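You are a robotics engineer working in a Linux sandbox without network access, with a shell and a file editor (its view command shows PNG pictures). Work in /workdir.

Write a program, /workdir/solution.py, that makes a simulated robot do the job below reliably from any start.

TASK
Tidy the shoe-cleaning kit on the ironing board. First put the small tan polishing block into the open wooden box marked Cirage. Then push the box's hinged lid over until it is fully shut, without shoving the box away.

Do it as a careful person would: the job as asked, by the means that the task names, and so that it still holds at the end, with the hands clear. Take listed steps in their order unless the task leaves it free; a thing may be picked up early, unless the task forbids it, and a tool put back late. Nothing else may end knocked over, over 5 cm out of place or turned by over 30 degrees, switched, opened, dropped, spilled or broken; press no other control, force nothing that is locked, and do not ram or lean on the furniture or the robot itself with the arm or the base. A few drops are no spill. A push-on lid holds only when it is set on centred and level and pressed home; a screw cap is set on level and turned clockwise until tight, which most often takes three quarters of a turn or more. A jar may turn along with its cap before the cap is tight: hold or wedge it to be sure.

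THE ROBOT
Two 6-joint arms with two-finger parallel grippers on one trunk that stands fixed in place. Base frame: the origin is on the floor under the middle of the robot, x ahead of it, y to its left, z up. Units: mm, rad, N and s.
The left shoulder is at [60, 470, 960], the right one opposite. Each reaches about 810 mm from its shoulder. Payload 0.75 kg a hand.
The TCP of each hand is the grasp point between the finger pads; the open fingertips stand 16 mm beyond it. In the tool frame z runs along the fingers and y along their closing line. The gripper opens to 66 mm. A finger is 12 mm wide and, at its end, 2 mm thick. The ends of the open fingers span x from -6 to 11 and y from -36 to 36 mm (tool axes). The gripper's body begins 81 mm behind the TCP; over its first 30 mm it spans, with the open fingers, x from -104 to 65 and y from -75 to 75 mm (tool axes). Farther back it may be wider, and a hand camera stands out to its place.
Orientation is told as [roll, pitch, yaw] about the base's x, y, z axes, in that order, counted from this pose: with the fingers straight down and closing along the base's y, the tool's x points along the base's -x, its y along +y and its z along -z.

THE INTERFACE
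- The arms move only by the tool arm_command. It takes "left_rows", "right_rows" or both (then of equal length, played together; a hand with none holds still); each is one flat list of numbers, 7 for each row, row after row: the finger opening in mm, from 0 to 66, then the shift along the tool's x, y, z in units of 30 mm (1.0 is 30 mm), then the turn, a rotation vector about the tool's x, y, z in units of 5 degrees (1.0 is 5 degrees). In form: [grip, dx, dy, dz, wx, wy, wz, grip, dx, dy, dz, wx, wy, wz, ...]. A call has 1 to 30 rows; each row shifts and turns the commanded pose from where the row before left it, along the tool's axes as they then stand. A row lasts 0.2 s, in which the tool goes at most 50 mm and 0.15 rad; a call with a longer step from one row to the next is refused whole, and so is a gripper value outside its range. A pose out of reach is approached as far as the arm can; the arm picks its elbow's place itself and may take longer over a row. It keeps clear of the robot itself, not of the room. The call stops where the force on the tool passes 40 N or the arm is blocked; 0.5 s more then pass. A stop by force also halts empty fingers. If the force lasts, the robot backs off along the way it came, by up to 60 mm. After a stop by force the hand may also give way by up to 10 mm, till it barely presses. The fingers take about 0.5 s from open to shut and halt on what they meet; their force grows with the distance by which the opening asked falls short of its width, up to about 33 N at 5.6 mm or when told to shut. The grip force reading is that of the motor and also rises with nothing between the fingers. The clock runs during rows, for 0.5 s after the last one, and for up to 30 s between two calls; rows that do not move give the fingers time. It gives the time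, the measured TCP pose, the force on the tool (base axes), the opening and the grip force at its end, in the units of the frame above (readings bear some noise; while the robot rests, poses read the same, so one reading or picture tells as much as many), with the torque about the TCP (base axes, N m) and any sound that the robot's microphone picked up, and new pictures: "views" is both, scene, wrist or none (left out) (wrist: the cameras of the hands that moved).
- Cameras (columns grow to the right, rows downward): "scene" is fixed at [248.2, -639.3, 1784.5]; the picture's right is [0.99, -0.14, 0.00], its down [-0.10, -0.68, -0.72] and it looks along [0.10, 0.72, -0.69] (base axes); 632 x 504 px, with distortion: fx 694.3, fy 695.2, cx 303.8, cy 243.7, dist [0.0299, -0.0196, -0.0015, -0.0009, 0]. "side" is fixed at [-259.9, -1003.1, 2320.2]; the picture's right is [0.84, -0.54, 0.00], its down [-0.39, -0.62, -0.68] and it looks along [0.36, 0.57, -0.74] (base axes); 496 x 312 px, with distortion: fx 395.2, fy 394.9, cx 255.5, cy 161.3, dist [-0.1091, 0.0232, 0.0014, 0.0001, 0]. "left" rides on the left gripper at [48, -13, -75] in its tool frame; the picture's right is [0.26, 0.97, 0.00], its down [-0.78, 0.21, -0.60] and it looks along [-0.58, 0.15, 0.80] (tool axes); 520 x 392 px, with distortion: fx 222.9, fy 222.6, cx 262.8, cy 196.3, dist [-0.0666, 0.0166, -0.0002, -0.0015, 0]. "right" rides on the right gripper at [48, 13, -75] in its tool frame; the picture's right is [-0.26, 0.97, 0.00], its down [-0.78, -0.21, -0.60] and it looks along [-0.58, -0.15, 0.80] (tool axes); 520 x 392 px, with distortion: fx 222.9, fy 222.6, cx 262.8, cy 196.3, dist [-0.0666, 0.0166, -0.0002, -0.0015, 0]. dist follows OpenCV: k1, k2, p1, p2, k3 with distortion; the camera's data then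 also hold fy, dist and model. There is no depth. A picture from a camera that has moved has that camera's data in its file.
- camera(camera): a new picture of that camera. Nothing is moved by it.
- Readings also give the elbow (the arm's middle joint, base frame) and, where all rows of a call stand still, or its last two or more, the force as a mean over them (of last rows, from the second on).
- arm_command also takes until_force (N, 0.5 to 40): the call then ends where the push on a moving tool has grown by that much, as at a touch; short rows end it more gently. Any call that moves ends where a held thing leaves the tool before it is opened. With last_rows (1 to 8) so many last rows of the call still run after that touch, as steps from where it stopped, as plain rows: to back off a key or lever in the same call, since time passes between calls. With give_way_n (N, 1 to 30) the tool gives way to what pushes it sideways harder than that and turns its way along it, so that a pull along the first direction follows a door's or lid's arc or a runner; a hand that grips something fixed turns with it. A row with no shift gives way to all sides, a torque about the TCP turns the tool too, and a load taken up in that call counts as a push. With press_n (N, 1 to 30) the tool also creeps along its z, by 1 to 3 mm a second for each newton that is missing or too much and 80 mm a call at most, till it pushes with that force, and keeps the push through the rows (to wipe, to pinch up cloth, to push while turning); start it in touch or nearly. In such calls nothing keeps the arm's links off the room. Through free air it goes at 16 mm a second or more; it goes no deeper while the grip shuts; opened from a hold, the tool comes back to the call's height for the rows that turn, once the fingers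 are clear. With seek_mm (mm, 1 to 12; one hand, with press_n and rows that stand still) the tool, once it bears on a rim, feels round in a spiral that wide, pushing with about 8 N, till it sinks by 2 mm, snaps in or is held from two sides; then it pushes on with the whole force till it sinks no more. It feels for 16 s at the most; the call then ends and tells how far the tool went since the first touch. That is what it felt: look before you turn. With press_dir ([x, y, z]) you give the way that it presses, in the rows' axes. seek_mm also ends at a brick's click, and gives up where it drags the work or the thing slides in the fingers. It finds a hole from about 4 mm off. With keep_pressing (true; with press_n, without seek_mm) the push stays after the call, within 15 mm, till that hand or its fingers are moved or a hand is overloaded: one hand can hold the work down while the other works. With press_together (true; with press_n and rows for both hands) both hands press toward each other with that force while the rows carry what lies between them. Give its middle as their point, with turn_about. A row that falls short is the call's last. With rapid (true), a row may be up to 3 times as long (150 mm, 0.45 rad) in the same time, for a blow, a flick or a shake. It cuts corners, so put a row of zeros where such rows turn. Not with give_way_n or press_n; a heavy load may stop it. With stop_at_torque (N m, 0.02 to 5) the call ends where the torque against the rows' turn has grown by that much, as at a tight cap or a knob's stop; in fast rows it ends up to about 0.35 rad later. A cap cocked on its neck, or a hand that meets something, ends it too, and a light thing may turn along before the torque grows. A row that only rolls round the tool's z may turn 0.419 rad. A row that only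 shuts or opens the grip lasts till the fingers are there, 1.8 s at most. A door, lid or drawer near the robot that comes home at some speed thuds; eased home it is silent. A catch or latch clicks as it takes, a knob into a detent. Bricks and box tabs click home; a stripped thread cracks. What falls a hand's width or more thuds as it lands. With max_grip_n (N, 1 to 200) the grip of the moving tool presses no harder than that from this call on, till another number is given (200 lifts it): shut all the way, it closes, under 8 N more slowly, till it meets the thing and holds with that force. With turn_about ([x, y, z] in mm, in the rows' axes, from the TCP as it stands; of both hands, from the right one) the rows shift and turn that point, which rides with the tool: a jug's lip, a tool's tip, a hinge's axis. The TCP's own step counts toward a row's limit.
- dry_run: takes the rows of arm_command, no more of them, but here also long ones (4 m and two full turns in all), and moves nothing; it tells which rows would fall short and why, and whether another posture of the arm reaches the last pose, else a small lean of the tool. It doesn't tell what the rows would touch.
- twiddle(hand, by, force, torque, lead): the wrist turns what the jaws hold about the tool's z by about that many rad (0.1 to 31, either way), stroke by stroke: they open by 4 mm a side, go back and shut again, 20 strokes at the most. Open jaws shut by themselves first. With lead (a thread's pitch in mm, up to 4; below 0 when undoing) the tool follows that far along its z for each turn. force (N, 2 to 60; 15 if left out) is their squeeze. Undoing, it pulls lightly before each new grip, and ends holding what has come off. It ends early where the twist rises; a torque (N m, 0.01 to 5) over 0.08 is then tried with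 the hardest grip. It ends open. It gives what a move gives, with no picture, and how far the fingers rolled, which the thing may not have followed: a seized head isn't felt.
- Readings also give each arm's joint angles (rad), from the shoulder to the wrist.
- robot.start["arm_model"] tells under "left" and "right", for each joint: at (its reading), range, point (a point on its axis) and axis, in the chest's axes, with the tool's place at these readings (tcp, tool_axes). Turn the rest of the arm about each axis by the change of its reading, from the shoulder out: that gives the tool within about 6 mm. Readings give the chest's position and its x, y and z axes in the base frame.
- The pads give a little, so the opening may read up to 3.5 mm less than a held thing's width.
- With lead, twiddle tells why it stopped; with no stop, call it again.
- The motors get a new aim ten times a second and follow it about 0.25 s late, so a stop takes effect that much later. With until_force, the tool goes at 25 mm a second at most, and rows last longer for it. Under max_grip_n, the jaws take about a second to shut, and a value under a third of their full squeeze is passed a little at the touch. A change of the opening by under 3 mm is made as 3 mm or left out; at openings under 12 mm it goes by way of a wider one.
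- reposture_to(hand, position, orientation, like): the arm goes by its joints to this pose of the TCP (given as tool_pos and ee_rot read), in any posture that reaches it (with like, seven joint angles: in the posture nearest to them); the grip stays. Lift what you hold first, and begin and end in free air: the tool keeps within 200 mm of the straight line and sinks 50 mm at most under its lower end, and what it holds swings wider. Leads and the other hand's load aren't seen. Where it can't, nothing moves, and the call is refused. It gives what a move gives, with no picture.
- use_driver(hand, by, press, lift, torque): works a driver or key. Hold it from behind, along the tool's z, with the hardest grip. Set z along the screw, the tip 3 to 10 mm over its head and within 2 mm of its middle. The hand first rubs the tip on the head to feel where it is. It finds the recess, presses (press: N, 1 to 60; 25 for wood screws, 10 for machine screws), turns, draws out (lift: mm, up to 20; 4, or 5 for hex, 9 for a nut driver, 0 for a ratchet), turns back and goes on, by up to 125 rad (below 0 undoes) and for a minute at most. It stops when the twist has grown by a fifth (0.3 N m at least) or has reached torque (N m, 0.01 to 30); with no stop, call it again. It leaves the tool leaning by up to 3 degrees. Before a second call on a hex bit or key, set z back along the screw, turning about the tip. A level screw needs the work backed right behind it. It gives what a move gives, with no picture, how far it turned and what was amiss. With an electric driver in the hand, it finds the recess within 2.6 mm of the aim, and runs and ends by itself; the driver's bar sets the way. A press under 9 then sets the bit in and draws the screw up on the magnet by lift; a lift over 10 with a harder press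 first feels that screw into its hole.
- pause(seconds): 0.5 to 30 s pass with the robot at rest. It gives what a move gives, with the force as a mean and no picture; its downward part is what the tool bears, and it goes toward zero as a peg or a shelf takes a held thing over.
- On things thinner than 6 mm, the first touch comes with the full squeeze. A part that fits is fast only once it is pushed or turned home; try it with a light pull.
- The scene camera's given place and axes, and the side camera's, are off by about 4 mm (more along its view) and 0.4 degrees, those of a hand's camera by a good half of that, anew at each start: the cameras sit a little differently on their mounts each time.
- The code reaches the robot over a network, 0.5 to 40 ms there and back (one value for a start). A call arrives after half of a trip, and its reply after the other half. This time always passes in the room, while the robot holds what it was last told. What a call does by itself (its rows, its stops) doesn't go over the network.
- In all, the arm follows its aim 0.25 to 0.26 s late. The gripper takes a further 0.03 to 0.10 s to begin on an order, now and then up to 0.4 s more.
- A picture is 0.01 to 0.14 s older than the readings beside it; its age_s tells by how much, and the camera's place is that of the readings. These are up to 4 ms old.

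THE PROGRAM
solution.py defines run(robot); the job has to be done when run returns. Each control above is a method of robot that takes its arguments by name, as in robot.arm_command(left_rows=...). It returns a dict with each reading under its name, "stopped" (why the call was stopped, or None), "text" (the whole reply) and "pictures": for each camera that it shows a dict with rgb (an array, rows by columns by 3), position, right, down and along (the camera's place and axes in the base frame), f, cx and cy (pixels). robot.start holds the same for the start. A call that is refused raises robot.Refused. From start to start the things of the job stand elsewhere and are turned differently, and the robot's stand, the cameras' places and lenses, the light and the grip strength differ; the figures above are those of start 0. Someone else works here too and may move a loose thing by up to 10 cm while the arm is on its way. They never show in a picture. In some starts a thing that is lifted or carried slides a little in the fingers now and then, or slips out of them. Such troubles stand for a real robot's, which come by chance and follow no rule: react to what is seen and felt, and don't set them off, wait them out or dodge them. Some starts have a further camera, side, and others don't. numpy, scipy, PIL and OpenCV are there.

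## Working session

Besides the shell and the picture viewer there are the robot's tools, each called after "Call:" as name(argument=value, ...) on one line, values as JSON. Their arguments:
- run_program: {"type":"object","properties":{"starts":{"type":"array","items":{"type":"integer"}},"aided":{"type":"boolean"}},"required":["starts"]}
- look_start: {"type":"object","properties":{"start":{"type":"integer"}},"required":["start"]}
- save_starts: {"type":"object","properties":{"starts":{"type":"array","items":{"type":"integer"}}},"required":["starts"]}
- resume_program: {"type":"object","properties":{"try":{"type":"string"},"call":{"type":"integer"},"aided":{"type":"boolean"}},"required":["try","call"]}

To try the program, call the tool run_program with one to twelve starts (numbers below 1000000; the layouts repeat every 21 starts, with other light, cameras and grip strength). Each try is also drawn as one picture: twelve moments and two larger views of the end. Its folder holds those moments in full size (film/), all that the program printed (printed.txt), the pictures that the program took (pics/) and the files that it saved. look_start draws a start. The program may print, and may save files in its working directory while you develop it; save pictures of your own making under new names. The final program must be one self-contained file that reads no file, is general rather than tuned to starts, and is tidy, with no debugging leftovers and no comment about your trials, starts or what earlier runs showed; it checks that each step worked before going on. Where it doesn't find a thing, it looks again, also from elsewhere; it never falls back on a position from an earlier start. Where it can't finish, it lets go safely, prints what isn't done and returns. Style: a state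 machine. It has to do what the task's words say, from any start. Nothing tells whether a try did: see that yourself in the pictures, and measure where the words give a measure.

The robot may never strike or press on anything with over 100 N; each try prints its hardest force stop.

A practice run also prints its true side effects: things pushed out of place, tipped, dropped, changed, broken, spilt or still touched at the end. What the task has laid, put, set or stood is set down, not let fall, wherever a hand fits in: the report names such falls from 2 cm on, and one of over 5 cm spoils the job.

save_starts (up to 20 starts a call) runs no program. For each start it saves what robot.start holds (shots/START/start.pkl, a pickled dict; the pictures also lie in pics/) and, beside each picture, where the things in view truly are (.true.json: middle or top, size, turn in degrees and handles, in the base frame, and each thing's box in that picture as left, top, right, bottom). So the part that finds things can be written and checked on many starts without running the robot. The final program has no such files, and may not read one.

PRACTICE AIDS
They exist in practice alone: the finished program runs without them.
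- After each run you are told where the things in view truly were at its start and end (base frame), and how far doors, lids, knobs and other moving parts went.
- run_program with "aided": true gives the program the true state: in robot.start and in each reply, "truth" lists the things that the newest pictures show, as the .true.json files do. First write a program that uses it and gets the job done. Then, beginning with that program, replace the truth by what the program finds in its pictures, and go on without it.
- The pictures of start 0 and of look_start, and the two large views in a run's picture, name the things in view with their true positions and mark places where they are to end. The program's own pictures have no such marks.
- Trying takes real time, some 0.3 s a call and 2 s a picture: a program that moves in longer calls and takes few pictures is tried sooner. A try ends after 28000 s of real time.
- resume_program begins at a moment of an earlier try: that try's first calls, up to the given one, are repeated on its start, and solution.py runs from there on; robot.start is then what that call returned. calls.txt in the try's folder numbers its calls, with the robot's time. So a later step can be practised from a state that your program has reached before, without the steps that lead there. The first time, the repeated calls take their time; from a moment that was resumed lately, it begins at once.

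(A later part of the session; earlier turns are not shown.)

```bash
cd /workdir/dev; cat src/a_head.py src/b_see.py
```

```text
"""Put the polishing block into the Cirage box, then push the box's lid shut.

Known shapes (box, block, board, wall cabinet) are fitted to the pictures, the arm's paths are
optimised against them, and the hand camera tells where the hand truly is. Units: mm, rad.
"""
import copy
import itertools
from collections import Counter, namedtuple

import cv2
import numpy as np
from scipy.optimize import minimize
from scipy.spatial import cKDTree
from scipy.spatial.transform import Rotation

rad = np.radians

# ---------------------------------------------------------------------------- geometry

X, Y, Z = np.eye(3)


def turn(vector):
    vector = np.asarray(vector, float)
    return Rotation.from_rotvec(vector.reshape(-1, 3)).as_matrix().reshape(vector.shape + (3,))


def turn_vector(matrix):
    return Rotation.from_matrix(matrix).as_rotvec()


def unit(vector):
    vector = np.asarray(vector, float)
    return vector / np.maximum(np.linalg.norm(vector, axis=-1, keepdims=True), 1e-9)


def frame(rotation=np.eye(3), origin=(0, 0, 0)):
    """Rigid transform(s) as 4 x 4 matrices."""
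    rotation, origin = np.asarray(rotation, float), np.asarray(origin, float)
    out = np.zeros(np.broadcast_shapes(rotation.shape[:-2], origin.shape[:-1]) + (4, 4))
    out[..., :3, :3], out[..., :3, 3], out[..., 3, 3] = rotation, origin, 1
    return out


def shifted(x=0.0, y=0.0, z=0.0):
    return frame(origin=(x, y, z))


def inverse(pose):
    back = np.swapaxes(pose[..., :3, :3], -1, -2)
    return frame(back, -(back @ pose[..., :3, 3:])[..., 0])


def apply(pose, points):
    """Points (n x 3) under one pose, or under each of many poses."""
    return np.asarray(points, float) @ np.swapaxes(pose[..., :3, :3], -1, -2) + pose[..., None, :3, 3]


def nudged(pose, six):
    """The pose turned about its own origin by six[3:] and shifted by six[:3], in base axes."""
    return frame(turn(six[3:]) @ pose[:3, :3], pose[:3, 3] + six[:3])


def difference(pose, other):
    """The six numbers that nudge other onto pose."""
    return np.r_[pose[:3, 3] - other[:3, 3], turn_vector(pose[:3, :3] @ other[:3, :3].T)]


def grid(*axes):
    return np.array(list(itertools.product(*axes)), float)


def standing(place):
    """Pose(s) on the board's top for (x, y, yaw)."""
    place = np.asarray(place, float)
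    return frame(turn(place[..., 2:3] * Z), place[..., :3] * (X + Y) + BOARD_TOP * Z)


class Cuboid(namedtuple("Cuboid", "pose half")):
    @classmethod
    def between(cls, low, high):
        low, high = np.array(low, float), np.array(high, float)
        return cls(frame(origin=(low + high) / 2), (high - low) / 2)

    def at(self, pose):
        return Cuboid(pose @ self.pose, self.half)

    def grown(self, by):
        return Cuboid(self.pose, self.half + by)

    def beyond(self, points):
        """Points (n x m x 3) in the cuboid's axes, and how far they lie beyond its faces."""
        local = (points - self.pose[..., None, :3, 3]) @ self.pose[..., :3, :3]
        return local, np.abs(local) - self.half

    def distances(self, points):
        x, y, z = np.moveaxis(self.beyond(points)[1], -1, 0)
        return (np.sqrt(np.maximum(x, 0) ** 2 + np.maximum(y, 0) ** 2 + np.maximum(z, 0) ** 2)
                + np.minimum(np.maximum(np.maximum(x, y), z), 0))

    def ways_out(self, points):
        """The directions in which the points' distances grow fastest."""
        local, beyond = self.beyond(points)
        nearest = beyond.max(axis=-1, keepdims=True)
        way = np.where(nearest > 0, np.maximum(beyond, 0), beyond == nearest) * np.sign(local)
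        return unit(way) @ self.pose[:3, :3].T

    def corners(self):
        return apply(self.pose, grid(*[(-h, h) for h in self.half]))

    def edges(self):
        corners = self.corners()
        return [(corners[i], corners[i + bit]) for i in range(8) for bit in (1, 2, 4) if not i & bit]


# ---------------------------------------------------------------------------- the things' shapes

BOARD_TOP = 879.0

# Box frame: origin under its middle, x along the hinge, y toward the hinge.
BOX_HALF_X, BOX_HALF_Y, BOX_HEIGHT, BOX_WALL = 90.0, 60.0, 100.0, 6.0
BOX_BODY = Cuboid.between((-BOX_HALF_X, -BOX_HALF_Y, 0), (BOX_HALF_X, BOX_HALF_Y, BOX_HEIGHT))
BOX_INSIDE = Cuboid.between((BOX_WALL - BOX_HALF_X, BOX_WALL - BOX_HALF_Y, BOX_WALL),
                            (BOX_HALF_X - BOX_WALL, BOX_HALF_Y - BOX_WALL, BOX_HEIGHT))
BOX_WALLS = [Cuboid(shifted(side * (BOX_HALF_X - BOX_WALL / 2), 0, BOX_HEIGHT / 2),
                    np.array([BOX_WALL / 2, BOX_HALF_Y, BOX_HEIGHT / 2])) for side in (-1, 1)]
BOX_WALLS += [Cuboid(shifted(0, side * (BOX_HALF_Y - BOX_WALL / 2), BOX_HEIGHT / 2),
                     np.array([BOX_HALF_X, BOX_WALL / 2, BOX_HEIGHT / 2])) for side in (-1, 1)]
BOX_FLOOR = Cuboid.between((-BOX_HALF_X, -BOX_HALF_Y, 0), (BOX_HALF_X, BOX_HALF_Y, BOX_WALL))

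# Lid frame: origin on the hinge; the shut lid lies along -y with its outer face up.
LID_THICK, LID_OPEN = 7.0, rad(100)
LID_FALLS = rad(62)     # below this angle its weight takes it the rest of the way
LID = Cuboid.between((-92, -123, 1.5), (92, -1.5, LID_THICK))
LID_TAB = Cuboid.between((-16, -134, 3), (16, -123, LID_THICK))


def lid_frame(angle):
    """The lid's pose(s) in the box frame."""
    return frame(turn(np.multiply.outer(angle, (-1.0, 0, 0))), (0, BOX_HALF_Y + 1, BOX_HEIGHT))


# Block frame: origin at its middle, x along its length, the felt toward -z.
BLOCK_HALF = np.array([40.0, 25.0, 16.0])

# Room frame: origin on the board's top at the middle of its square end, x toward the wall.
BOARD = Cuboid.between((-190, -1100, -30), (190, 0, 0))
WELL_ON_BOARD = Cuboid.between((-135, -750, 0), (135, -55, 240))         # where the block's middle may be put
ANYWHERE_ON_BOARD = Cuboid.between((-190, -1100, 0), (190, 0, 240))      # where a box not yet found may be
OFF_THE_BOARD = [
    Cuboid.between((-900, -1400, -200), (-190, 900, 900)),
    Cuboid.between((190, -1400, -200), (900, 900, 900)),
    Cuboid.between((-900, 0, -200), (900, 900, 900)),
]
HIGH_OVER_BOARD = Cuboid.between((-900, -1400, 240), (900, 900, 900))
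IRON_REST = Cuboid.between((-155, 0, -45), (155, 132, -8))
CABINET_FRONT, CABINET_LOW, CABINET_END = 84.0, 367.0, 147.0
KNOBS = grid([60], 54 - 180 * np.arange(5), [443, 593])
FURNITURE = [
    Cuboid.between((CABINET_FRONT - 4, -1400, CABINET_LOW - 7), (400, CABINET_END + 5, 900)),
    Cuboid.between((CABINET_FRONT - 42, -1400, 422), (400, 76, 900)),   # the drawers' knobs
    Cuboid.between((40, CABINET_END, 560), (400, 700, 1200)),           # the cupboard beside it
    Cuboid.between((300, -1400, -900), (600, 700, 1200)),               # the wall
    Cuboid.between((240, 320, 275), (400, 410, 365)),                   # the light switch
]

# Base frame: the table that carries the arms.
ROBOT_TABLE = Cuboid.between((-300, -640, 600), (190, 640, 840))


# ---------------------------------------------------------------------------- pictures


def ramp(value, zero, one):
    return np.clip((value - zero) / (one - zero), 0, 1)


class Camera:
    """What has been learned of one camera: its white, and six numbers that tell how far it is from its given pose.

    Each row of doubt is a change of these numbers that is still likely.
    """

    TINTS = np.linspace(-0.3, 0.3, 61)

    def __init__(self, spread):
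        self.error, self.doubt = np.zeros(6), np.diag(spread)
        self.tint_counts = np.zeros((61, 61))

    def add_doubt(self, spread):
        self.doubt = np.linalg.cholesky(self.doubt.T @ self.doubt + np.diag(spread) ** 2).T

    def white(self, light, red, yellow):
        """The commonest bright colour so far, which is that of the wall and the board."""
        bright = (light > min(4.95, np.percentile(light, 85))) & (light < 5.5)
        self.tint_counts += np.histogram2d(red[bright], yellow[bright], 61, [(-0.305, 0.305)] * 2)[0]
        plausible = np.exp(-0.5 * np.add.outer((self.TINTS - 0.05) ** 2, (self.TINTS - 0.08) ** 2) / 0.12 ** 2)
        likely = cv2.GaussianBlur(self.tint_counts, (0, 0), 1.5) * plausible
        peak = np.unravel_index(likely.argmax(), likely.shape)
        return np.clip(np.percentile(light, 92), 5.05, 5.4), *self.TINTS[list(peak)]


def given_pose(data):
    return frame(np.array([data["right"], data["down"], data["along"]]).T, data["position"])


class Picture:
    """A picture freed of lens distortion, split into colour layers, with the robot masked out.

    pose_for(error) gives the pose from which it was taken if the camera has that error.
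    """

    BORDER = 20

    def __init__(self, data, camera, pose_for, robot_spheres):
        self.camera, self.pose_for = camera, pose_for
        rgb = np.asarray(data["rgb"], np.float32)
        lens = np.array([[data["f"], 0, data["cx"]], [0, data.get("fy", data["f"]), data["cy"]], [0, 0, 1]])
        self.focal, self.centre = np.diag(lens)[:2], lens[:2, 2] + self.BORDER
        self.size = (rgb.shape[1] + 2 * self.BORDER, rgb.shape[0] + 2 * self.BORDER)
        ideal = lens.copy()
        ideal[:2, 2] = self.centre
        maps = cv2.initUndistortRectifyMap(lens, np.array(data.get("dist", np.zeros(5)), float), None, ideal,
                                           self.size, cv2.CV_32FC1)
        self.seen = cv2.remap(np.ones(rgb.shape[:2], np.float32), *maps, cv2.INTER_NEAREST)
        self.seen *= self._free_of(robot_spheres)
        self.layers = self._colour_layers(cv2.remap(rgb, *maps, cv2.INTER_LINEAR, None, cv2.BORDER_REPLICATE))

    def pose(self, nudge=np.zeros(6)):
        """The camera's best known pose, changed by so many rows of its doubt."""
        return self.pose_for(self.camera.error + nudge @ self.camera.doubt)

    def _free_of(self, spheres):
        pixels = np.dstack(np.meshgrid(np.arange(1, self.size[0], 3), np.arange(1, self.size[1], 3)))
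        rays = np.float32(unit(np.dstack([(pixels - self.centre) / self.focal, np.ones(pixels.shape[:2])])))
        offsets = apply(inverse(self.pose()), spheres[:, :3])
        tangents = np.sum(offsets ** 2, axis=1) - spheres[:, 3] ** 2
        outside = tangents > 100
        hit = np.any(rays @ offsets[outside].T.astype(np.float32) > np.sqrt(tangents[outside]), axis=-1)
        return cv2.resize(np.float32(~hit), self.size, interpolation=cv2.INTER_NEAREST)

    def _colour_layers(self, rgb):
        logs = np.log(cv2.GaussianBlur(rgb, (0, 0), 0.8) + 6)
        light, red, yellow = logs.mean(axis=2), logs[..., 0] - logs[..., 1], logs[..., 1] - logs[..., 2]
        white = self.camera.white(light[self.seen > 0], red[self.seen > 0], yellow[self.seen > 0])
        light, red, yellow = light - white[0], red - white[1], yellow - white[2]
        shade = np.clip(-light, 0, 1.5)
        tan = (ramp(yellow - 0.12 * shade, 0.04, 0.2) * ramp(yellow - 0.8 * red, -0.06, 0.04)
               * ramp(red, -0.1, -0.03) * ramp(light, -2.4, -1.9))
        green = ramp(red, -0.04, -0.16) * ramp(light, -2.2, -1.7)
        pale = ramp(light, -1.0, -0.4) * ramp(red, 0.45, 0.25) * (1 - green)
        return {name: np.float32(layer) for name, layer in
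                (("light", light), ("tan", tan), ("beige", ramp(tan, 0.05, 0.3)), ("green", green), ("pale", pale))}

    def project(self, points, pose):
        """Pixels of points; what lies behind the camera lands far outside the picture."""
        local = (points - pose[:3, 3]) @ pose[:3, :3]
        return local[..., :2] / np.maximum(local[..., 2:], 0.01) * self.focal + self.centre

    def read(self, layer, pixels):
        """A layer's values at pixels (n x m x 2), zero outside the picture."""
        pixels = np.float32(np.clip(pixels, -9, 9999))
        return np.vstack([cv2.remap(layer, part, None, cv2.INTER_LINEAR)
                          for part in np.array_split(pixels, 1 + len(pixels) // 30000)])

    def silhouette(self, parts, pose):
        """Where these (body, pose) pairs lie in the picture."""
        mask = np.zeros(self.size[::-1], np.uint8)
        for body, body_pose in parts:
            for hull in body.hulls:
                points = apply(body_pose, hull)
                points = points[(points - pose[:3, 3]) @ pose[:3, 2] > 5]
                if len(points) > 2:
                    corners = cv2.convexHull(np.int32(self.project(points, pose) * 4))
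                    cv2.fillConvexPoly(mask, corners, 1, shift=2)
        return mask

    def without(self, parts):
        """The same picture with these parts masked out as well."""
        other = copy.copy(self)
        other.seen = self.seen * (1 - cv2.dilate(self.silhouette(parts, self.pose()), np.ones((7, 7), np.uint8)))
        return other

    def fixed(self):
        """The same picture with its pose taken as certain."""
        other, pose = copy.copy(self), self.pose()
        other.pose_for = lambda error: pose
        return other


# ---------------------------------------------------------------------------- fitting shapes to pictures

SHOWING_IN = {"tan": ["tan"], "beige": ["beige", "tan"], "green": ["green"], "pale": ["pale"]}  # layer: colours


def along(edges, step):
    """Points along edges, their ends left out, and the edges' directions at them."""
    points, directions = [], []
    for start, end in edges:
        count = max(1, round(np.linalg.norm(end - start) / step))
        points.append(start + (np.arange(count)[:, None] + 0.5) / count * (end - start))
        directions.append(np.tile(unit(end - start), (count, 1)))
    return np.vstack(points), np.vstack(directions)


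class Body:
    """A rigid shape of one colour: its outer cuboids, what blocks the view, and the edges to look for."""

    def __init__(self, colour, outer, step, solids=None, edges=None):
        self.colour, self.solids = colour, solids or outer
        self.hulls = [np.vstack([cuboid.corners(), along(cuboid.edges(), 4 * step)[0]]) for cuboid in outer]
        self.points, self.directions = along(edges or [edge for cuboid in outer for edge in cuboid.edges()], step)


def hidden(points, eye, parts):
    """Which points one of the (body, pose) pairs hides from the eye (one for all, or one for each)."""
    blocked = np.zeros(len(points), bool)
    for body, pose in parts:
        for solid in body.solids:
            back = inverse(pose @ solid.pose)
            start = apply(back, np.atleast_2d(eye))
            way = apply(back, points) - start
            way[np.abs(way) < 1e-6] = 1e-6
            near, far = (-(solid.half - 0.3) - start) / way, (solid.half - 0.3 - start) / way
            enter, leave = np.minimum(near, far).max(axis=1), np.maximum(near, far).min(axis=1)
            blocked |= (enter < leave) & (enter < 1) & (leave > 0)
    return blocked


def edge_points(parts):
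    return np.vstack([apply(pose, body.points) for body, pose in parts])


def contours(picture, pose, parts, others):
    """The parts' edge points that stand out against what is behind them.

    Gives their indices, the outward normals in the picture, and the layer in which each shows:
    its own colour, or only the light where a thing of the same colour is behind it.
    """
    points, eye = edge_points(parts), pose[:3, 3]
    directions = np.vstack([body.directions @ part_pose[:3, :3].T for body, part_pose in parts])
    layers = np.concatenate([[body.colour] * len(body.points) for body, _ in parts]).astype(object)
    pixels = picture.project(points, pose)
    sight = unit(points - eye)
    aside = unit(np.cross(directions, sight))
    left, right = (hidden(points + 3 * sight + side * aside, eye, parts + others) for side in (1, -1))
    outward = aside * np.where(left, -1, 1)[:, None]
    for colour in set(layers):
        alike = [part for part in parts + others if part[0].colour in SHOWING_IN[colour]]
        layers[(layers == colour) & hidden(points + 3 * (points + 2 * outward - eye), eye, alike)] = "light"
    tangents = unit(picture.project(points + directions, pose) - pixels)
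    normals = tangents[:, ::-1] * (1, -1)
    normals *= np.sign(np.sum(normals * (picture.project(points + outward, pose) - pixels), axis=1, keepdims=True))
    index = np.flatnonzero((left != right) & (picture.read(picture.seen, pixels[:, None])[:, 0] > 0.99))
    return index, normals[index], layers[index]


def match_edges(picture, pixels, normals, layers, blur):
    """How far along its normal each contour point finds an edge, and how surely."""
    reach = int(2.5 * blur) + 2
    steps = np.arange(-reach, reach + 1)
    across = pixels[:, None] + steps[:, None] * normals[:, None]
    tangents = normals[:, None, ::-1] * (1, -1)
    strength = np.zeros(across.shape[:2])
    for name in set(layers):
        profile = sum(picture.read(picture.layers[name], across + shift * tangents) for shift in (-1.5, 0, 1.5)) / 3
        slope = np.gradient(profile, axis=1)[layers == name]
        strength[layers == name] = (0.5 * np.tanh(np.abs(slope) / 0.2) ** 2 if name == "light"
                                    else (np.minimum(slope, 0) / 0.15) ** 2)
    votes = strength * (picture.read(picture.seen, across) > 0.99) * np.exp(-0.5 * (steps / blur) ** 2)
    total = votes.sum(axis=1)
    return votes @ steps / (total + 1e-6), total / (total + 0.3)


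COLOUR_BLEED = 0.6      # pixels by which an outline may seem to lie too far in or out
FROM_FAR = (16, 16, 12, 12, 9, 9, 6, 6, 4, 3, 2, 1.5, 1, 0.7, 0.5)     # mm over which each round seeks edges
FROM_NEAR = FROM_FAR[6:]


class Fit(namedtuple("Fit", "values pictures nudges doubts support length")):
    """A fitted shape, and for each picture: the camera's nudge and what is left of its doubt (both in rows of that
    doubt), how many edge points are in view (length) and how many of them found an edge (support).
    """

    def agreement(self):
        return self.support.sum() / max(self.length.sum(), 1)

    def least_agreement(self):
        """The agreement in the worst of the pictures that show enough of the shape."""
        return np.min((self.support + 6) / (self.length + 6))

    def score(self):
        return 2 * self.support.sum() - self.length.sum()

    def teach_cameras(self):
        for picture, nudge, doubt in zip(self.pictures, self.nudges, self.doubts):
            camera = picture.camera
            camera.error, camera.doubt = camera.error + nudge @ camera.doubt, doubt @ camera.doubt


def fit(pictures, parts_at, guess, spread, others=(), rounds=FROM_FAR):
    """Moves a shape, and each camera within its doubt, till the shape's edges lie on those in the pictures.

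    parts_at(values) gives (body, pose) pairs; spread tells how far each value may leave the guess.
    """
    count, others = len(guess), list(others)
    change = np.zeros(count + 7 * len(pictures))
    slots = count + np.arange(7 * len(pictures)).reshape(-1, 7)
    for reach in rounds:
        values = guess + change[:count] * spread
        parts = parts_at(values)
        points = edge_points(parts)
        varied = [edge_points(parts_at(values + 0.01 * step)) for step in np.diag(spread)]
        normal, right = np.eye(len(change)), -change
        support, length = np.zeros((2, len(pictures)))
        for number, (picture, slot) in enumerate(zip(pictures, slots)):
            nudge, bleed = change[slot[:6]], change[slot[6]] * COLOUR_BLEED
            pose = picture.pose(nudge)
            index, normals, layers = contours(picture, pose, parts, others)
            if len(index) < 3:
                continue
            distance = np.median(np.linalg.norm(points[index] - pose[:3, 3], axis=1))
            blur = np.clip(reach * picture.focal[0] / distance, 1.2, 20)
            pixels, outline = picture.project(points[index], pose), layers != "light"
            offsets, trust = match_edges(picture, pixels + bleed * outline[:, None] * normals, normals, layers, blur)
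            gaps = np.linalg.norm(np.diff(pixels, axis=0), axis=1)
            weight = np.minimum(np.minimum(np.r_[gaps, 4], np.r_[4, gaps]), 4) / 4
            moved = [picture.project(other[index], pose) for other in varied]
            moved += [picture.project(points[index], picture.pose(nudge + step)) for step in 0.01 * np.eye(6)]
            jacobian = np.zeros((len(change), len(index)))
            jacobian[np.r_[:count, slot]] = np.vstack([
                np.sum((np.array(moved) - pixels) * normals, axis=-1) / 0.01, outline * COLOUR_BLEED])
            weighted = jacobian * trust * weight / (1.5 * blur) ** 2
            normal, right = normal + weighted @ jacobian.T, right + weighted @ offsets
            support[number], length[number] = trust[outline] @ weight[outline], weight[outline].sum()
        change = change + np.linalg.solve(normal, right)
    covariance = np.linalg.inv(normal)
    doubts = [np.linalg.cholesky(covariance[np.ix_(slot, slot)]).T for slot in slots[:, :6]]
    return Fit(guess + change[:count] * spread, pictures, change[slots[:, :6]], doubts, support, length)
```

```bash
cd /workdir/dev; cat src/c_find.py src/d_kin.py
```

```text
# ---------------------------------------------------------------------------- finding the things

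BEVEL = 0.6             # rounded edges make the box look this much smaller
BOX_LOOK = Body("tan", [BOX_BODY], 6, [part.grown(-BEVEL) for part in BOX_WALLS + [BOX_FLOOR]],
                BOX_BODY.grown(-BEVEL).edges() + BOX_INSIDE.grown(BEVEL * (X + Y - Z)).edges())
LID_LOOK = Body("tan", [LID, LID_TAB], 6)
BLOCK_LOOK = Body("tan", [Cuboid.between((-39, -24.5, -7), (39, 24.5, 13))], 4)
FELT_UP_LOOK = Body("beige", [Cuboid.between((-39, -24.5, -16), (39, 24.5, 13))], 4)
BOARD_LOOK = Body("pale", [BOARD], 12, edges=[
    (np.array([-190.0, -650, z]), np.array([-190.0, -50, z])) for z in (0, -30)] + [
    (np.array([-145.0, 0, z]), np.array([145.0, 0, z])) for z in (0, -30)])
CABINET_CORNER = np.array([CABINET_FRONT, CABINET_END, CABINET_LOW])
CABINET_LOOK = Body("green", [Cuboid.between((CABINET_FRONT, -900, CABINET_LOW), (300, CABINET_END, 560))], 12, edges=[
    (CABINET_CORNER, CABINET_CORNER + way) for way in (-947 * Y, 173 * Z, 196 * X)])


def room_parts(room):
    return [(BOARD_LOOK, standing(room)), (CABINET_LOOK, standing(room))]


def box_parts(box, lid):
    return [(BOX_LOOK, standing(box)), (LID_LOOK, standing(box) @ lid_frame(lid))]


def block_parts(pose):
    return [(FELT_UP_LOOK if pose[2, 2] < -0.5 else BLOCK_LOOK, pose)]


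def evidence(picture, colour, others=()):
    """For each pixel: above zero where it has the colour, below where not, zero where nothing is known."""
    return (2 * picture.layers[colour] - 1) * picture.seen * (1 - picture.silhouette(others, picture.pose()))


def probe(pictures, colour, points, poses, others=()):
    """For each pose, the sum of the evidence at these points."""
    total = np.zeros(len(poses))
    for picture in pictures:
        layer = cv2.GaussianBlur(evidence(picture, colour, others), (0, 0), 2)
        for first in range(0, len(poses), 10000):
            pixels = picture.project(apply(poses[first:first + 10000], points), picture.pose())
            total[first:first + 10000] += picture.read(layer, pixels).sum(axis=1)
    return total


def coverage(pictures, candidates, others):
    """For each list of parts, the area of their colour less the other area within their silhouettes, in square mm."""
    total = np.zeros(len(candidates))
    for picture in pictures:
        pose, layer = picture.pose(), evidence(picture, candidates[0][0][0].colour, others)
        for index, parts in enumerate(candidates):
            depth = max(np.linalg.norm(parts[0][1][:3, 3] - pose[:3, 3]), 60)
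            total[index] += layer[picture.silhouette(parts, pose) > 0].sum() * depth ** 2 / picture.focal.prod()
    return total


def distinct(places, scores, count, gap, turned):
    """The best places that differ from each other by a gap or a turn."""
    kept = []
    for place in places[np.argsort(-scores)]:
        if all(np.linalg.norm(place[:2] - other[:2]) > gap or np.cos(place[2] - other[2]) < np.cos(turned)
               for other in kept):
            kept.append(place)
            if len(kept) == count:
                break
    return kept


def find_room(pictures):
    """The room's place, from the board's near edge and end, and the cabinet's lower edge, end and knobs."""
    lengthwise, crosswise = np.arange(-600, -30, 45), np.arange(-160, 0, 25)
    below, beside = np.arange(-600, 140, 60), np.arange(CABINET_LOW + 20, 560, 25)
    probes = [("pale", 1, np.vstack([grid([-172], lengthwise, [0]), grid(crosswise, [-20, -60], [0])])),
              ("pale", -1, np.vstack([grid([-225], lengthwise, [-15]), grid(crosswise, [45, 85], [-10])])),
              ("green", 1, np.vstack([grid([CABINET_FRONT], below, [CABINET_LOW + 25]),
                                      grid([CABINET_FRONT], [CABINET_END - 25], beside)])),
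              ("green", -1, np.vstack([grid([CABINET_FRONT], below, [CABINET_LOW - 20]),
                                       grid([CABINET_FRONT], [CABINET_END + 25], beside)])),
              ("tan", 2, KNOBS)]

    def scores(places):
        poses = standing(places)
        return sum(weight * probe(pictures, colour, points, poses) for colour, weight, points in probes)

    coarse = grid(np.arange(150, 750, 20), np.arange(-500, 650, 25), rad(np.arange(-90, 91, 4)))
    around = grid(np.arange(-18, 19, 6), np.arange(-24, 25, 6), rad(np.arange(-3, 3.1, 1)))
    fine = np.vstack([place + around for place in distinct(coarse, scores(coarse), 12, 50, rad(4))])
    fits = [fit(pictures, room_parts, place, (10, 10, 0.03), rounds=(12, 12, 8, 6, 5, 4, 3))
            for place in distinct(fine, scores(fine), 8, 50, rad(4))]
    places = np.array([one.values for one in fits])
    return places[np.argmax(scores(places) + [0.4 * one.score() for one in fits])]


def board_places(room, inset, step, degrees):
    """Places all over the board, in the base frame."""
    across, lengthwise = np.arange(inset - 190, 191 - inset, step), np.arange(-inset, -750, -step)
    places = grid(across, lengthwise, rad(np.arange(0, 360, degrees)))
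    return np.c_[apply(standing(room), places * (1, 1, 0))[:, :2], places[:, 2]]


def fit_box(pictures, place, lid, spread, others):
    return fit(pictures, lambda values: box_parts(values[:3], values[3]), np.r_[place, lid], spread, others)


def find_box(pictures, room, lid, others):
    """Searches the board for the box with its lid at about this angle, giving each way it may face a chance."""
    places = board_places(room, 40, 14, 10)
    points = np.vstack([grid((-75, 0, 75), (-48, 48), (15, 88)),
                        apply(lid_frame(lid), grid((-75, 0, 75), (-108, -60), [4]))])
    places = places[np.argsort(-probe(pictures, "tan", points, standing(places), others))]
    sectors, starts = np.floor(places[:, 2] / rad(30)), []
    for sector in set(sectors):
        likely = places[sectors == sector][:100]
        scores = coverage(pictures, [box_parts(place, lid) for place in likely], others)
        starts.append((scores.max(), *likely[scores.argmax()]))
    return max((fit_box(pictures, place, lid, (15, 15, 0.2, 0.05), others) for _, *place in sorted(starts)[-6:]),
               key=Fit.score)


def slid(pose, values):
    """The pose after a shift and a turn (x, y, yaw) on the level."""
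    return nudged(pose, np.r_[values[:2], 0, 0, 0, values[2]])


def lying_block(place, posture):
    """The block's pose on the board; posture turns it onto one of its faces."""
    return standing(place) @ frame(posture, (0, 0, np.abs(posture[2]) @ BLOCK_HALF))


def find_block(pictures, room, others, posture):
    """Searches the board for the block in this posture; others are the parts that may hide it."""
    def parts_at(place):
        return block_parts(lying_block(place, posture))

    (look, lying), = parts_at(np.zeros(3))
    points = apply(lying, grid((-30, 0, 30), (-16, 16), [4])) - (0, 0, BOARD_TOP)
    places = board_places(room, 5, 8, 15)
    places = places[np.argsort(-probe(pictures, look.colour, points, standing(places), others))[:400]]
    scores = coverage(pictures, [parts_at(place) for place in places], others)
    fits = [fit(pictures, parts_at, place, (10, 10, 0.3), others, FROM_NEAR)
            for place in distinct(places, scores, 5, 25, rad(25))]
    return max(fits, key=Fit.score)


def flat_blocks(reach_x, reach_y, level):
    """Poses, in the box's frame, of the block lying flat at this level."""
    places = grid(np.arange(-reach_x, reach_x + 1, 3), np.arange(-reach_y, reach_y + 1, 3), rad(np.arange(0, 180, 6)))
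    return frame(turn(places[:, 2:] * Z), places * (X + Y) + (level + BLOCK_HALF[2]) * Z)


def top_clarity(picture, blocks, seen):
    """For each pose of the block, how clearly (up to 1) its top stands out as tan, or against tan as brighter."""
    def outline(grown):
        x, y, z = BLOCK_HALF + (grown, grown, -2)
        points = np.vstack([grid(np.linspace(-30, 30, 7), (-y, y), [z]), grid((-x, x), np.linspace(-16, 16, 5), [z])])
        pixels = picture.project(apply(blocks, points), picture.pose())
        return [picture.read(layer, pixels) for layer in (picture.layers["light"], picture.layers["tan"], seen)]

    (light, tan, clear), (outer_light, outer_tan, outer_clear) = outline(-6), outline(3)
    steps = np.maximum(np.tanh((light - outer_light) / 0.25), np.where(outer_tan < 0.5, tan - outer_tan, -1))
    return np.mean(steps * (np.minimum(clear, outer_clear) > 0.99), axis=1)


def block_shows_in_box(picture, box, lid):
    """How clearly (up to 1) the block shows on the box's floor."""
    blocks = flat_blocks(58, 28, BOX_WALL)
    blocks = blocks[np.all(BOX_INSIDE.beyond(apply(blocks, grid((-36, 36), (-21, 21), [0])))[1] < 0, axis=(1, 2))]
    pose, rim = picture.pose(), Cuboid(shifted(z=BOX_HEIGHT), BOX_INSIDE.half * (X + Y))
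    opening = picture.silhouette([(Body("tan", [rim.grown(0.1)], 6), standing(box))], pose)
    seen = picture.seen * opening * (1 - picture.silhouette(box_parts(box, lid)[1:], pose))
    return top_clarity(picture, standing(box) @ blocks, seen).max()


def find_block_on_rim(pictures, box):
    """The pose of the block if two pictures show it lying on the box's rim, else None."""
    blocks = flat_blocks(93, 63, BOX_HEIGHT)
    x, y = blocks[:, :2, 3].T
    blocks = standing(box) @ blocks[(y < 35) & ((np.abs(x) > 50) | (y < -25))]
    clarity = np.sort([top_clarity(picture, blocks, picture.seen) for picture in pictures], axis=0)[-2:].mean(axis=0)
    return blocks[clarity.argmax()] if clarity.max() > 0.65 else None


# ---------------------------------------------------------------------------- the arm's model

FINGER_TIP = 16.0       # how far the fingertips stand beyond the TCP
GRIP_OPEN, GRIP_RELEASE, GRIP_SHUT = 66.0, 62.0, 0.0
FINGER = [(1, 1, 13, 3)] + [(x * side + 1, y, z, radius) for side in (-1, 1) for x, y, z, radius in (
    (3.5, 1, 13.5, 2.5), (5, 3, 5, 4), (7, 6, -5, 5), (9, 9, -17, 7), (13, 13, -31, 10),
    (17, 18, -50, 11), (17, 8, -51, 9), (14, 17, -66, 10))]
FINGER_SPHERES = 2 * len(FINGER)
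BLOCK_SPHERES = np.array([(x, y, z, 7) for x in np.linspace(-33, 33, 5) for y in (-18, 0, 18) for z in (-9, 9)
                          if abs(x) > 30 or y], float)


def hand_spheres(opening, camera_y):
    """Spheres (x, y, z, radius) that fill the gripper, in the tool frame; the fingers' come first."""
    spheres = [(x, side * (y + opening / 2), z, radius) for x, y, z, radius in FINGER for side in (-1, 1)]
    spheres += [(x, y, -83, 12) for x in (-11, 9) for y in np.linspace(-54, 54, 7)]
    spheres += [(x, y, z, 7) for x in (-15, -2, 11) for y in (-70, 70) for z in (-78, -92)]
    spheres += [(-2, y, -98, 13) for y in (-50, 50)]
    spheres += [(x, y, -92, 11) for x in (-26, 21) for y in (-30, -10, 10, 30)]
    spheres += [(-18, 0, -110, 23), (2, 0, -112, 21), (-52, 0, -121, 15)]
    spheres += [(x, y, z, 17) for x, z in ((-99, -111), (-78, -120)) for y in (-9, 9)]
    spheres += [(54, camera_y, -80, 12), (38, camera_y, -82, 6)]
    return np.array(spheres, float)


class ArmModel:
    """Kinematics of one arm and the spheres that stand for its links."""

    def __init__(self, start, side):
        model = start["arm_model"][side]
        self.joints = [i for i, axis in enumerate(model["axis"]) if np.any(axis)]
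        chest = frame(np.array(start["chest axes"]).T, start["chest position"])
        self.rest = np.array(model["at"])[self.joints]
        self.limits = np.array(model["range"])[self.joints] + (0.13, -0.13)
        self.points = apply(chest, np.array(model["point"])[self.joints])
        self.axes = unit(np.array(model["axis"])[self.joints] @ chest[:3, :3].T)
        self.rest_tool = chest @ frame(Rotation.from_matrix(np.array(model["tool_axes"]).T).as_matrix(), model["tcp"])
        self.crosses = np.array([np.cross(np.eye(3), axis) for axis in self.axes])
        self.shoulder, elbow, wrist = self.points[[1, 2, 4]]
        self.upper, self.fore = np.linalg.norm(elbow - self.shoulder), np.linalg.norm(wrist - elbow)
        self.hand_length = np.linalg.norm(self.rest_tool[:3, 3] - wrist)
        self.camera = apply(inverse(self.rest_tool), [start["pictures"][side]["position"]])[0]
        self.link_spheres = self._link_spheres()

    def _link_spheres(self):
        """(link, centre at rest, radius) for the upper arm, the forearm and the wrist."""
        shoulder, elbow, wrist = self.points[[1, 2, 4]]
        back, along = unit(elbow - wrist), self.rest_tool[:3, 2]
        outward = unit(-back + along * (back @ along))
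        spheres = [(1, shoulder + part * (elbow - shoulder), 45) for part in (0.3, 0.55, 0.8)]
        for side in (-1, 1):
            spheres += [(2, wrist + reach * back + side * wide * self.axes[2], radius) for reach, wide, radius in (
                (110, 8, 20), (140, 8, 17), (170, 8, 17), (200, 8, 17), (230, 16, 22), (265, 32, 26), (300, 32, 30))]
            spheres += [(3, wrist + reach * back + side * 19 * self.axes[4], 23) for reach in (3, 28, 53, 78)]
            spheres += [(4, wrist + reach * along + side * 20 * self.axes[4], 18) for reach in (28, 54)]
        spheres += [(4, wrist + 50 * along + 18 * outward, 24)]
        return spheres

    def body(self, opening, held=None):
        """(links, centres at rest, radii) of the spheres of the hand, the arm and the block, if held at this pose."""
        def on_hand(spheres, pose):
            return [(5, centre, radius) for centre, radius in zip(apply(pose, spheres[:, :3]), spheres[:, 3])]

        spheres = on_hand(hand_spheres(opening, self.camera[1]), self.rest_tool) + self.link_spheres
        if held is not None:
            spheres += on_hand(BLOCK_SPHERES, self.rest_tool @ held)
        return tuple(map(np.array, zip(*spheres)))

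    def spheres(self, q, opening):
        """Rows of (x, y, z, radius) for all spheres in one posture."""
        links, centres, radii = self.body(opening)
        return np.c_[apply(self.links(q)[0, links], centres[:, None])[:, 0], radii]

    def links(self, q):
        """How each link has moved from its rest pose: n x 6 x 4 x 4 for n postures."""
        change = (np.atleast_2d(q) - self.rest)[..., None, None]
        turns = np.eye(3) + np.sin(change) * self.crosses + (1 - np.cos(change)) * (self.crosses @ self.crosses)
        moves = frame(turns, self.points - (turns @ self.points[..., None])[..., 0])
        for joint in range(1, 6):
            moves[:, joint] = moves[:, joint - 1] @ moves[:, joint]
        return moves

    def tool(self, q):
        poses = self.links(q)[:, 5] @ self.rest_tool
        return poses if np.ndim(q) == 2 else poses[0]

    def hinges(self, links):
        """Each joint's axis and a point on it."""
        turns = links[..., :3, :3]
        return (turns @ self.axes[..., None])[..., 0], (turns @ self.points[..., None])[..., 0] + links[..., :3, 3]

    def solve(self, poses):
        """Postures (elbow up, wrist bent as at rest) for tool poses, and how far each is out of range."""
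        def angle_about(axis, start, end):
            dot = lambda a, b: np.sum(a * b, axis=-1)
            return np.arctan2(dot(axis, np.cross(start, end)), dot(start, end) - dot(axis, start) * dot(axis, end))

        def align(joint, at_rest, wanted):
            moved = self.links(q)[:, joint, :3, :3]
            q[:, joint] += angle_about(moved @ self.axes[joint], moved @ at_rest, wanted)

        q = np.tile(self.rest, (len(poses), 1))
        wrist = poses[:, :3, 3] - self.hand_length * poses[:, :3, 2] - self.shoulder
        span = np.linalg.norm(wrist, axis=1, keepdims=True)
        cosine = (span ** 2 + self.upper ** 2 - self.fore ** 2) / (2 * span * self.upper)
        line = wrist / span
        elbow = self.upper * (np.clip(cosine, -1, 1) * line
                              + np.sqrt(np.clip(1 - cosine ** 2, 0, 1)) * unit((0, 0, 1) - line * line[:, 2:]))
        align(0, self.points[4] - self.shoulder, wrist)
        align(1, self.points[2] - self.shoulder, elbow)
        align(2, self.points[4] - self.points[2], wrist - elbow)
        align(3, self.rest_tool[:3, 2], poses[:, :3, 2])
        align(4, self.rest_tool[:3, 2], poses[:, :3, 2])
        align(5, self.rest_tool[:3, 0], poses[:, :3, 0])
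        q[:, [3, 5]] = (q[:, [3, 5]] + np.pi) % (2 * np.pi) - np.pi
        low, high = self.bounds()
        return q, np.abs(q - np.clip(q, low, high)).sum(axis=1) + 10 * np.maximum(cosine[:, 0] - 1, 0)

    def bounds(self):
        """Joint ranges that keep the elbow and the wrist bent, away from their singular postures."""
        low, high = self.limits.T.copy()
        low[2] = max(low[2], 0.45)
        low[4] = 0.3
        low[3], high[3] = -2.2, 2.2
        return low, high
```

```bash
cd /workdir/dev; cat src/e_plan.py src/g_arm.py
```

```text
# ---------------------------------------------------------------------------- paths

JOINT_SWEEP = np.array([450.0, 450, 380, 130, 200, 90])     # mm that the hand travels per radian
DOWN = np.diag([-1.0, 1, -1])                               # the tool's axes with the fingers straight down
UNREACHED = 1e4
STRAINED_ELBOW = 0.9        # with the elbow straighter than this, the joints' friction reads as a large force

Obstacle = namedtuple("Obstacle", "cuboid margin")
Fence = namedtuple("Fence", "cuboid margin")                # an obstacle for the held block alone


def travel(q):
    """The length of each step of a path (or of many paths), in mm."""
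    return np.linalg.norm(np.diff(q, axis=-2) * JOINT_SWEEP, axis=-1)


def resampled(path, count):
    done = np.r_[0, np.cumsum(travel(path) + 1e-9)]
    return np.array([np.interp(np.linspace(0, done[-1], count), done, joint) for joint in path.T]).T


def pinch(gap):
    """The cost of a gap, given in margins: it grows steeply as the gap closes."""
    return np.exp(1 - np.maximum(gap, 0)) * (1 - np.minimum(gap, 0))


def crowding_of(gaps):
    """The cost of each row of gaps, with a high price on the least one once it is under half a margin."""
    return pinch(gaps).sum(axis=1) + 100 * np.maximum(0.5 - gaps.min(axis=1), 0)


class Space:
    """One arm, with its hand in a given state, among obstacles."""

    def __init__(self, model, obstacles, opening, held=None):
        self.model, self.obstacles = model, obstacles
        self.links, self.rest, self.radii = model.body(opening, held)
        self.spared = np.zeros((len(obstacles), 1, len(self.radii)))
        self.spared[[isinstance(one, Fence) for one in obstacles], :, :-len(BLOCK_SPHERES)] = 1000

    def centres(self, q):
        moves = self.model.links(q)
        centres = np.empty((len(moves), len(self.rest), 3))
        for link in set(self.links):
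            centres[:, self.links == link] = apply(moves[:, link], self.rest[self.links == link])
        return centres

    def gaps(self, centres):
        """Each sphere's gap to each obstacle, in that obstacle's margins."""
        return self.spared + [(cuboid.distances(centres) - self.radii) / margin for cuboid, margin in self.obstacles]

    def clearance(self, q):
        """For each posture, the least gap in mm."""
        centres = self.centres(q)
        return np.min([cuboid.distances(centres) - self.radii for cuboid, _ in self.obstacles], axis=(0, 2))

    def crowding(self, q):
        gaps = (self.gaps(self.centres(part)) for part in np.array_split(q, 1 + len(q) // 300))
        return np.concatenate([crowding_of(np.moveaxis(gap, 1, 0).reshape(gap.shape[1], -1)) for gap in gaps])

    def rate(self, poses):
        """Postures for tool poses, and their costs: crowding, nearness to the joints' limits, and strain."""
        q, excess = self.model.solve(poses.reshape(-1, 4, 4))
        cost = UNREACHED * (1 + excess)
        low, high = self.model.bounds()
        reached = excess == 0
        if reached.any():
            slack = np.minimum(q - low, high - q)[reached]
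            cost[reached] = np.minimum(self.crowding(q[reached]), UNREACHED / 2) + 3 * np.exp(-slack / 0.1).sum(axis=1)
            cost[reached] += 60 * np.maximum(STRAINED_ELBOW - q[reached, 2], 0) ** 2
        return q.reshape(poses.shape[:-2] + (6,)), cost.reshape(poses.shape[:-2])

    def _allowance(self, ends):
        """For each obstacle and sphere, how much of the margin the path's ends themselves already use up."""
        return np.maximum(1 - self.gaps(self.centres(ends)).min(axis=1, keepdims=True), 0)

    def _slacks(self, q, allowance):
        """Each posture's least gap, in margins."""
        return np.concatenate([(self.gaps(self.centres(part)) + allowance).min(axis=(0, 2))
                               for part in np.array_split(q, 1 + len(q) // 300)])

    def slack(self, path, allowance):
        return self._slacks(resampled(path, 3 + int(travel(path).sum() / 5)), allowance).min()

    def _path_cost(self, path, allowance):
        """Length weighted by crowding, with a term that keeps the path even and smooth, and its gradient."""
        centres = self.centres(path)
        gaps = self.gaps(centres)
        intrusions = np.maximum(1.1 - gaps - allowance, 0)
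        crowding, push = 1 + (pinch(gaps) + 40 * intrusions ** 2).sum(axis=(0, 2)), np.zeros_like(centres)
        for (cuboid, margin), gap, intrusion in zip(self.obstacles, gaps, intrusions):
            if gap.min() < 8:
                push -= cuboid.ways_out(centres) * (np.exp(1 - np.maximum(gap, 0)) + 80 * intrusion)[..., None] / margin
        axes, points = self.model.hinges(self.model.links(path))
        carried = np.float64(self.links >= np.arange(6)[:, None])
        torques = np.sum(axes * (carried @ np.cross(centres, push) - np.cross(points, carried @ push)), axis=-1)

        steps = np.diff(path, axis=0) * JOINT_SWEEP
        lengths, bends = np.sqrt(np.sum(steps ** 2, axis=1) + 0.01), np.diff(steps, axis=0)
        means, stiffness = (crowding[1:] + crowding[:-1]) / 2, 0.05 * len(path)
        by_step = steps * (means / lengths)[:, None] - 2 * stiffness * np.diff(np.pad(bends, ((1, 1), (0, 0))), axis=0)
        gradient = (torques * np.convolve(lengths, (0.5, 0.5))[:, None]
                    - np.diff(np.pad(by_step, ((1, 1), (0, 0))), axis=0) * JOINT_SWEEP)
        return means @ lengths + stiffness * np.sum(bends ** 2), gradient

    def _bent(self, path, allowance, most):
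        """The cheapest path that stays within so many mm of this one."""
        path = resampled(path, int(np.clip(travel(path).sum() / 14, 5, 50)))

        def cost(inner):
            path[1:-1] = inner.reshape(-1, 6) / JOINT_SWEEP
            value, gradient = self._path_cost(path, allowance)
            return value, (gradient[1:-1] / JOINT_SWEEP).ravel()

        low, high = self.model.bounds()
        low, high = np.clip(low, path - most / JOINT_SWEEP, path), np.clip(high, path, path + most / JOINT_SWEEP)
        start, low, high = ((q[1:-1] * JOINT_SWEEP).ravel() for q in (path, low, high))
        cost(minimize(cost, start, jac=True, method="L-BFGS-B", bounds=list(zip(low, high)),
                      options={"maxiter": 50, "ftol": 1e-4}).x)
        return path

    def route(self, start, goal, rng, hint, least_slack):
        """A path that keeps the margins, or at least this share of them, else None. The hint is tried first."""
        ends = np.array([start, goal])
        allowance, best, best_slack = self._allowance(ends), None, least_slack
        for path in self._guesses(ends, allowance, rng, hint):
            slack = self.slack(path, allowance)
            for most in (8, 20, 30, 30, 30):
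                bent = self._bent(path, allowance, most)
                bent_slack = self.slack(bent, allowance)
                if bent_slack < min(slack, 0.9):
                    break
                path, slack = bent, bent_slack
            if slack > 0.9:
                return path
            if slack > best_slack:
                best, best_slack = path, slack
        return best

    def _guesses(self, ends, allowance, rng, hint):
        if hint is not None:
            yield hint + np.linspace(ends[0] - hint[0], ends[1] - hint[-1], len(hint))
        if travel(ends)[0] < 150 or self.slack(ends, allowance) > 1:
            yield ends
        for least_slack in (0.95, 0.65):
            path = self._explore(ends, allowance, least_slack, rng)
            if path is not None:
                yield self._shortened(path, allowance, least_slack)

    def _explore(self, ends, allowance, least_slack, rng, rays=40):
        """Grows a tree of clear, straight steps from each end; gives the path where they meet, or None."""
        trees, parents = [ends[:1], ends[1:]], [[0], [0]]
        for turn_of in np.arange(160) % 2:
            tree, other = trees[turn_of], trees[1 - turn_of]
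            finder = cKDTree(tree * JOINT_SWEEP)
            meeting = np.argsort(finder.query(other * JOINT_SWEEP)[0] * rng.uniform(1, 2, len(other)))[:rays // 4]
            strays = rng.normal(0, rng.uniform(20, 160, (rays, 1)), (rays, 6)) / JOINT_SWEEP
            wandering = tree[rng.integers(len(tree), size=rays)] + strays
            aims = np.vstack([other[meeting], np.clip(wandering, *self.model.bounds())])
            lengths, sources = finder.query(aims * JOINT_SWEEP)
            tips, done, going = tree[sources], np.zeros(len(aims)), np.arange(len(aims))
            while len(going):
                reaches = done[going] + np.arange(5, 21, 5)[:, None]
                shares = np.minimum(reaches / (lengths[going] + 1e-6), 1)[..., None]
                q = tree[sources[going]] * (1 - shares) + aims[going] * shares
                clear = np.all(self._slacks(q.reshape(-1, 6), allowance).reshape(4, -1) > least_slack, axis=0)
                going = going[clear]
                tips[going], done[going] = q[-1, clear], done[going] + 20
                going = going[done[going] < lengths[going]]
            for ray in np.flatnonzero(done[:len(meeting)] >= lengths[:len(meeting)]):
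                halves = [branch(tree, parents[turn_of], sources[ray]),
                          branch(other, parents[1 - turn_of], meeting[ray])]
                return np.vstack([halves[turn_of][::-1], halves[1 - turn_of]])
            trees[turn_of] = np.vstack([tree, tips[done > 0]])
            parents[turn_of] += list(sources[done > 0])
        return None

    def _shortened(self, path, allowance, least_slack):
        path = np.vstack([np.linspace(*step, 2, endpoint=False) for step in zip(path, path[1:])] + [path[-1]])
        kept = [0]
        while kept[-1] < len(path) - 1:
            kept.append(next((end for end in range(len(path) - 1, kept[-1] + 1, -2)
                              if self.slack(path[[kept[-1], end]], allowance) > least_slack), kept[-1] + 1))
        return path[kept]


def branch(tree, parents, node):
    """The postures from a node back to the tree's root."""
    nodes = [node]
    while nodes[-1]:
        nodes.append(parents[nodes[-1]])
    return tree[nodes]


def evolve(cost, low, high, rng, near=None, size=70, rounds=60):
    """The cheapest sample that differential evolution finds between the bounds, and its cost.

    With near, it searches only around that sample.
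    """
    low, high = np.array(low, float), np.array(high, float)
    samples = rng.uniform(low, high, (20 * size, len(low)))
    if near is not None:
        samples, rounds = np.vstack([near, near + 0.05 * (samples[:size] - near)]), rounds // 4
    costs = cost(samples)
    samples, costs = samples[np.argsort(costs)[:size]], np.sort(costs)[:size]
    for _ in range(rounds):
        leaders = samples[rng.choice(np.argsort(costs)[:size // 5], size)]
        steps = leaders - samples + samples[rng.permutation(size)] - samples[rng.permutation(size)]
        steps *= rng.uniform(0.4, 0.9, (size, 1)) * (rng.random(steps.shape) < 0.85)
        trials = np.clip(samples + steps, (samples + low) / 2, (samples + high) / 2)
        trial_costs = cost(trials)
        better = trial_costs < costs
        samples[better], costs[better] = trials[better], trial_costs[better]
    return samples[costs.argmin()], costs.min()


# ---------------------------------------------------------------------------- moving an arm

JOINT_DOUBT = np.array([12, 12, 12, 45, 35, 50]) / 1000     # how far a joint may truly be from its reading
JOINT_DRIFT = np.array([6, 6, 9, 13, 13, 13]) / 1000        # how much of that may change over a long move

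# A joint sags under its load and trails its command by its friction: rad, and rad per mm that the arm reaches out.
SAG, SAG_BY_REACH = np.array([0, 9.5, 0, 0, 0, 0]) / 1e3, np.array([0, -56, 0, 0, 0, 0]) / 1e6
FRICTION, FRICTION_BY_REACH = np.array([0.3, 6.5, 6.5, 2.8, 3.5, 3]) / 1e3, np.array([4.5, 26, 0, 0, 0, 0]) / 1e6


class Upset(Exception):
    """Something is not as planned."""


class Arm:
    """Moves one arm along paths of true postures; its camera's error is how far the joints are from their readings."""

    def __init__(self, robot, side):
        self.robot, self.side = robot, side
        self.model, self.camera = ArmModel(robot.start, side), Camera(JOINT_DOUBT)
        self._read(robot.start)
        self.aim, self.sag, self.grip = self.reading, SAG, GRIP_OPEN
        self.surveyed = False

    def _read(self, reply):
        self.reading = np.array(reply[f"{self.side}_joint angles"])[self.model.joints]
        self.opening = reply[f"{self.side}_grip_width"]

    def posture(self):
        return self.reading + self.camera.error

    def pose(self):
        return self.model.tool(self.posture())

    def spheres(self):
        return self.model.spheres(self.posture(), self.opening)

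    def steps(self, path):
        """How far the hand moves (mm, its turning counted in) and turns (rad) in each step of a path."""
        poses = self.model.tool(path)
        moves = inverse(poses[:-1]) @ poses[1:]
        turns = np.linalg.norm(turn_vector(moves[:, :3, :3]), axis=1)
        return np.linalg.norm(moves[:, :3, 3], axis=1) + 60 * turns, turns

    def distance(self, goal):
        return self.steps(np.array([self.posture(), goal]))[0][0]

    def set_grip(self, opening):
        self.grip = opening
        self._command(np.tile([opening, 0, 0, 0, 0, 0, 0], (4, 1)))

    def follow(self, path, paces, tolerance):
        """Goes along a finely divided path at these mm per row, then makes up for what it falls short."""
        self.camera.add_doubt(JOINT_DRIFT * np.clip(travel(path).sum() / 300, 0.25, 1))
        self._play(path, paces)
        for _ in range(2):
            if tolerance < self.distance(path[-1]) < 25:
                self._play(np.linspace(self.posture(), path[-1], 8), 6)
        if self.distance(path[-1]) > 12 + tolerance:
            raise Upset("the arm falls short of its aim")

    def _play(self, path, paces):
        """Leads each joint by its sag and its friction, and learns from where it comes to rest."""
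        readings = self.reading + path - path[0]
        reach = np.linalg.norm(self.model.tool(readings)[:, :2, 3] - self.model.shoulder[:2], axis=1, keepdims=True)
        sag, friction = self.sag + SAG_BY_REACH * reach, FRICTION + FRICTION_BY_REACH * reach
        headings = [np.clip((self.aim - self.reading - sag[0]) / friction[0], -1, 1)]
        for step in np.diff(path, axis=0):
            headings.append(np.clip(headings[-1] + step / 0.002, -1, 1))
        aims = np.vstack([self.aim, (readings + sag + friction * headings)[1:]])
        lengths, turns = self.steps(aims)
        clock = np.r_[0, np.cumsum(np.maximum(lengths / paces, turns / 0.11) + 1e-6)]
        ticks = np.linspace(0, clock[-1], int(clock[-1]) + 2)
        poses = self.model.tool(np.array([np.interp(ticks, clock, joint) for joint in aims.T]).T)
        moves = inverse(poses[:-1]) @ poses[1:]
        rows = np.c_[np.full(len(moves), self.grip), moves[:, :3, 3] / 30, turn_vector(moves[:, :3, :3]) / rad(5)]
        self._command(np.vstack([rows, [self.grip, 0, 0, 0, 0, 0, 0]]))
        self.aim = aims[-1]
        correction = np.clip(0.6 * (readings[-1] - self.reading), -0.008, 0.008)
        self.sag = np.clip(self.sag + correction, SAG - 0.03, SAG + 0.03)

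    def _command(self, rows):
        for first in range(0, len(rows), 30):
            reply = self.robot.arm_command(**{f"{self.side}_rows": np.float64(rows[first:first + 30]).ravel().tolist()})
            self._read(reply)
            if reply["stopped"]:
                self.aim, self.sag = self.reading, SAG
                raise Upset(f"the arm stopped: {reply['stopped']}")
```

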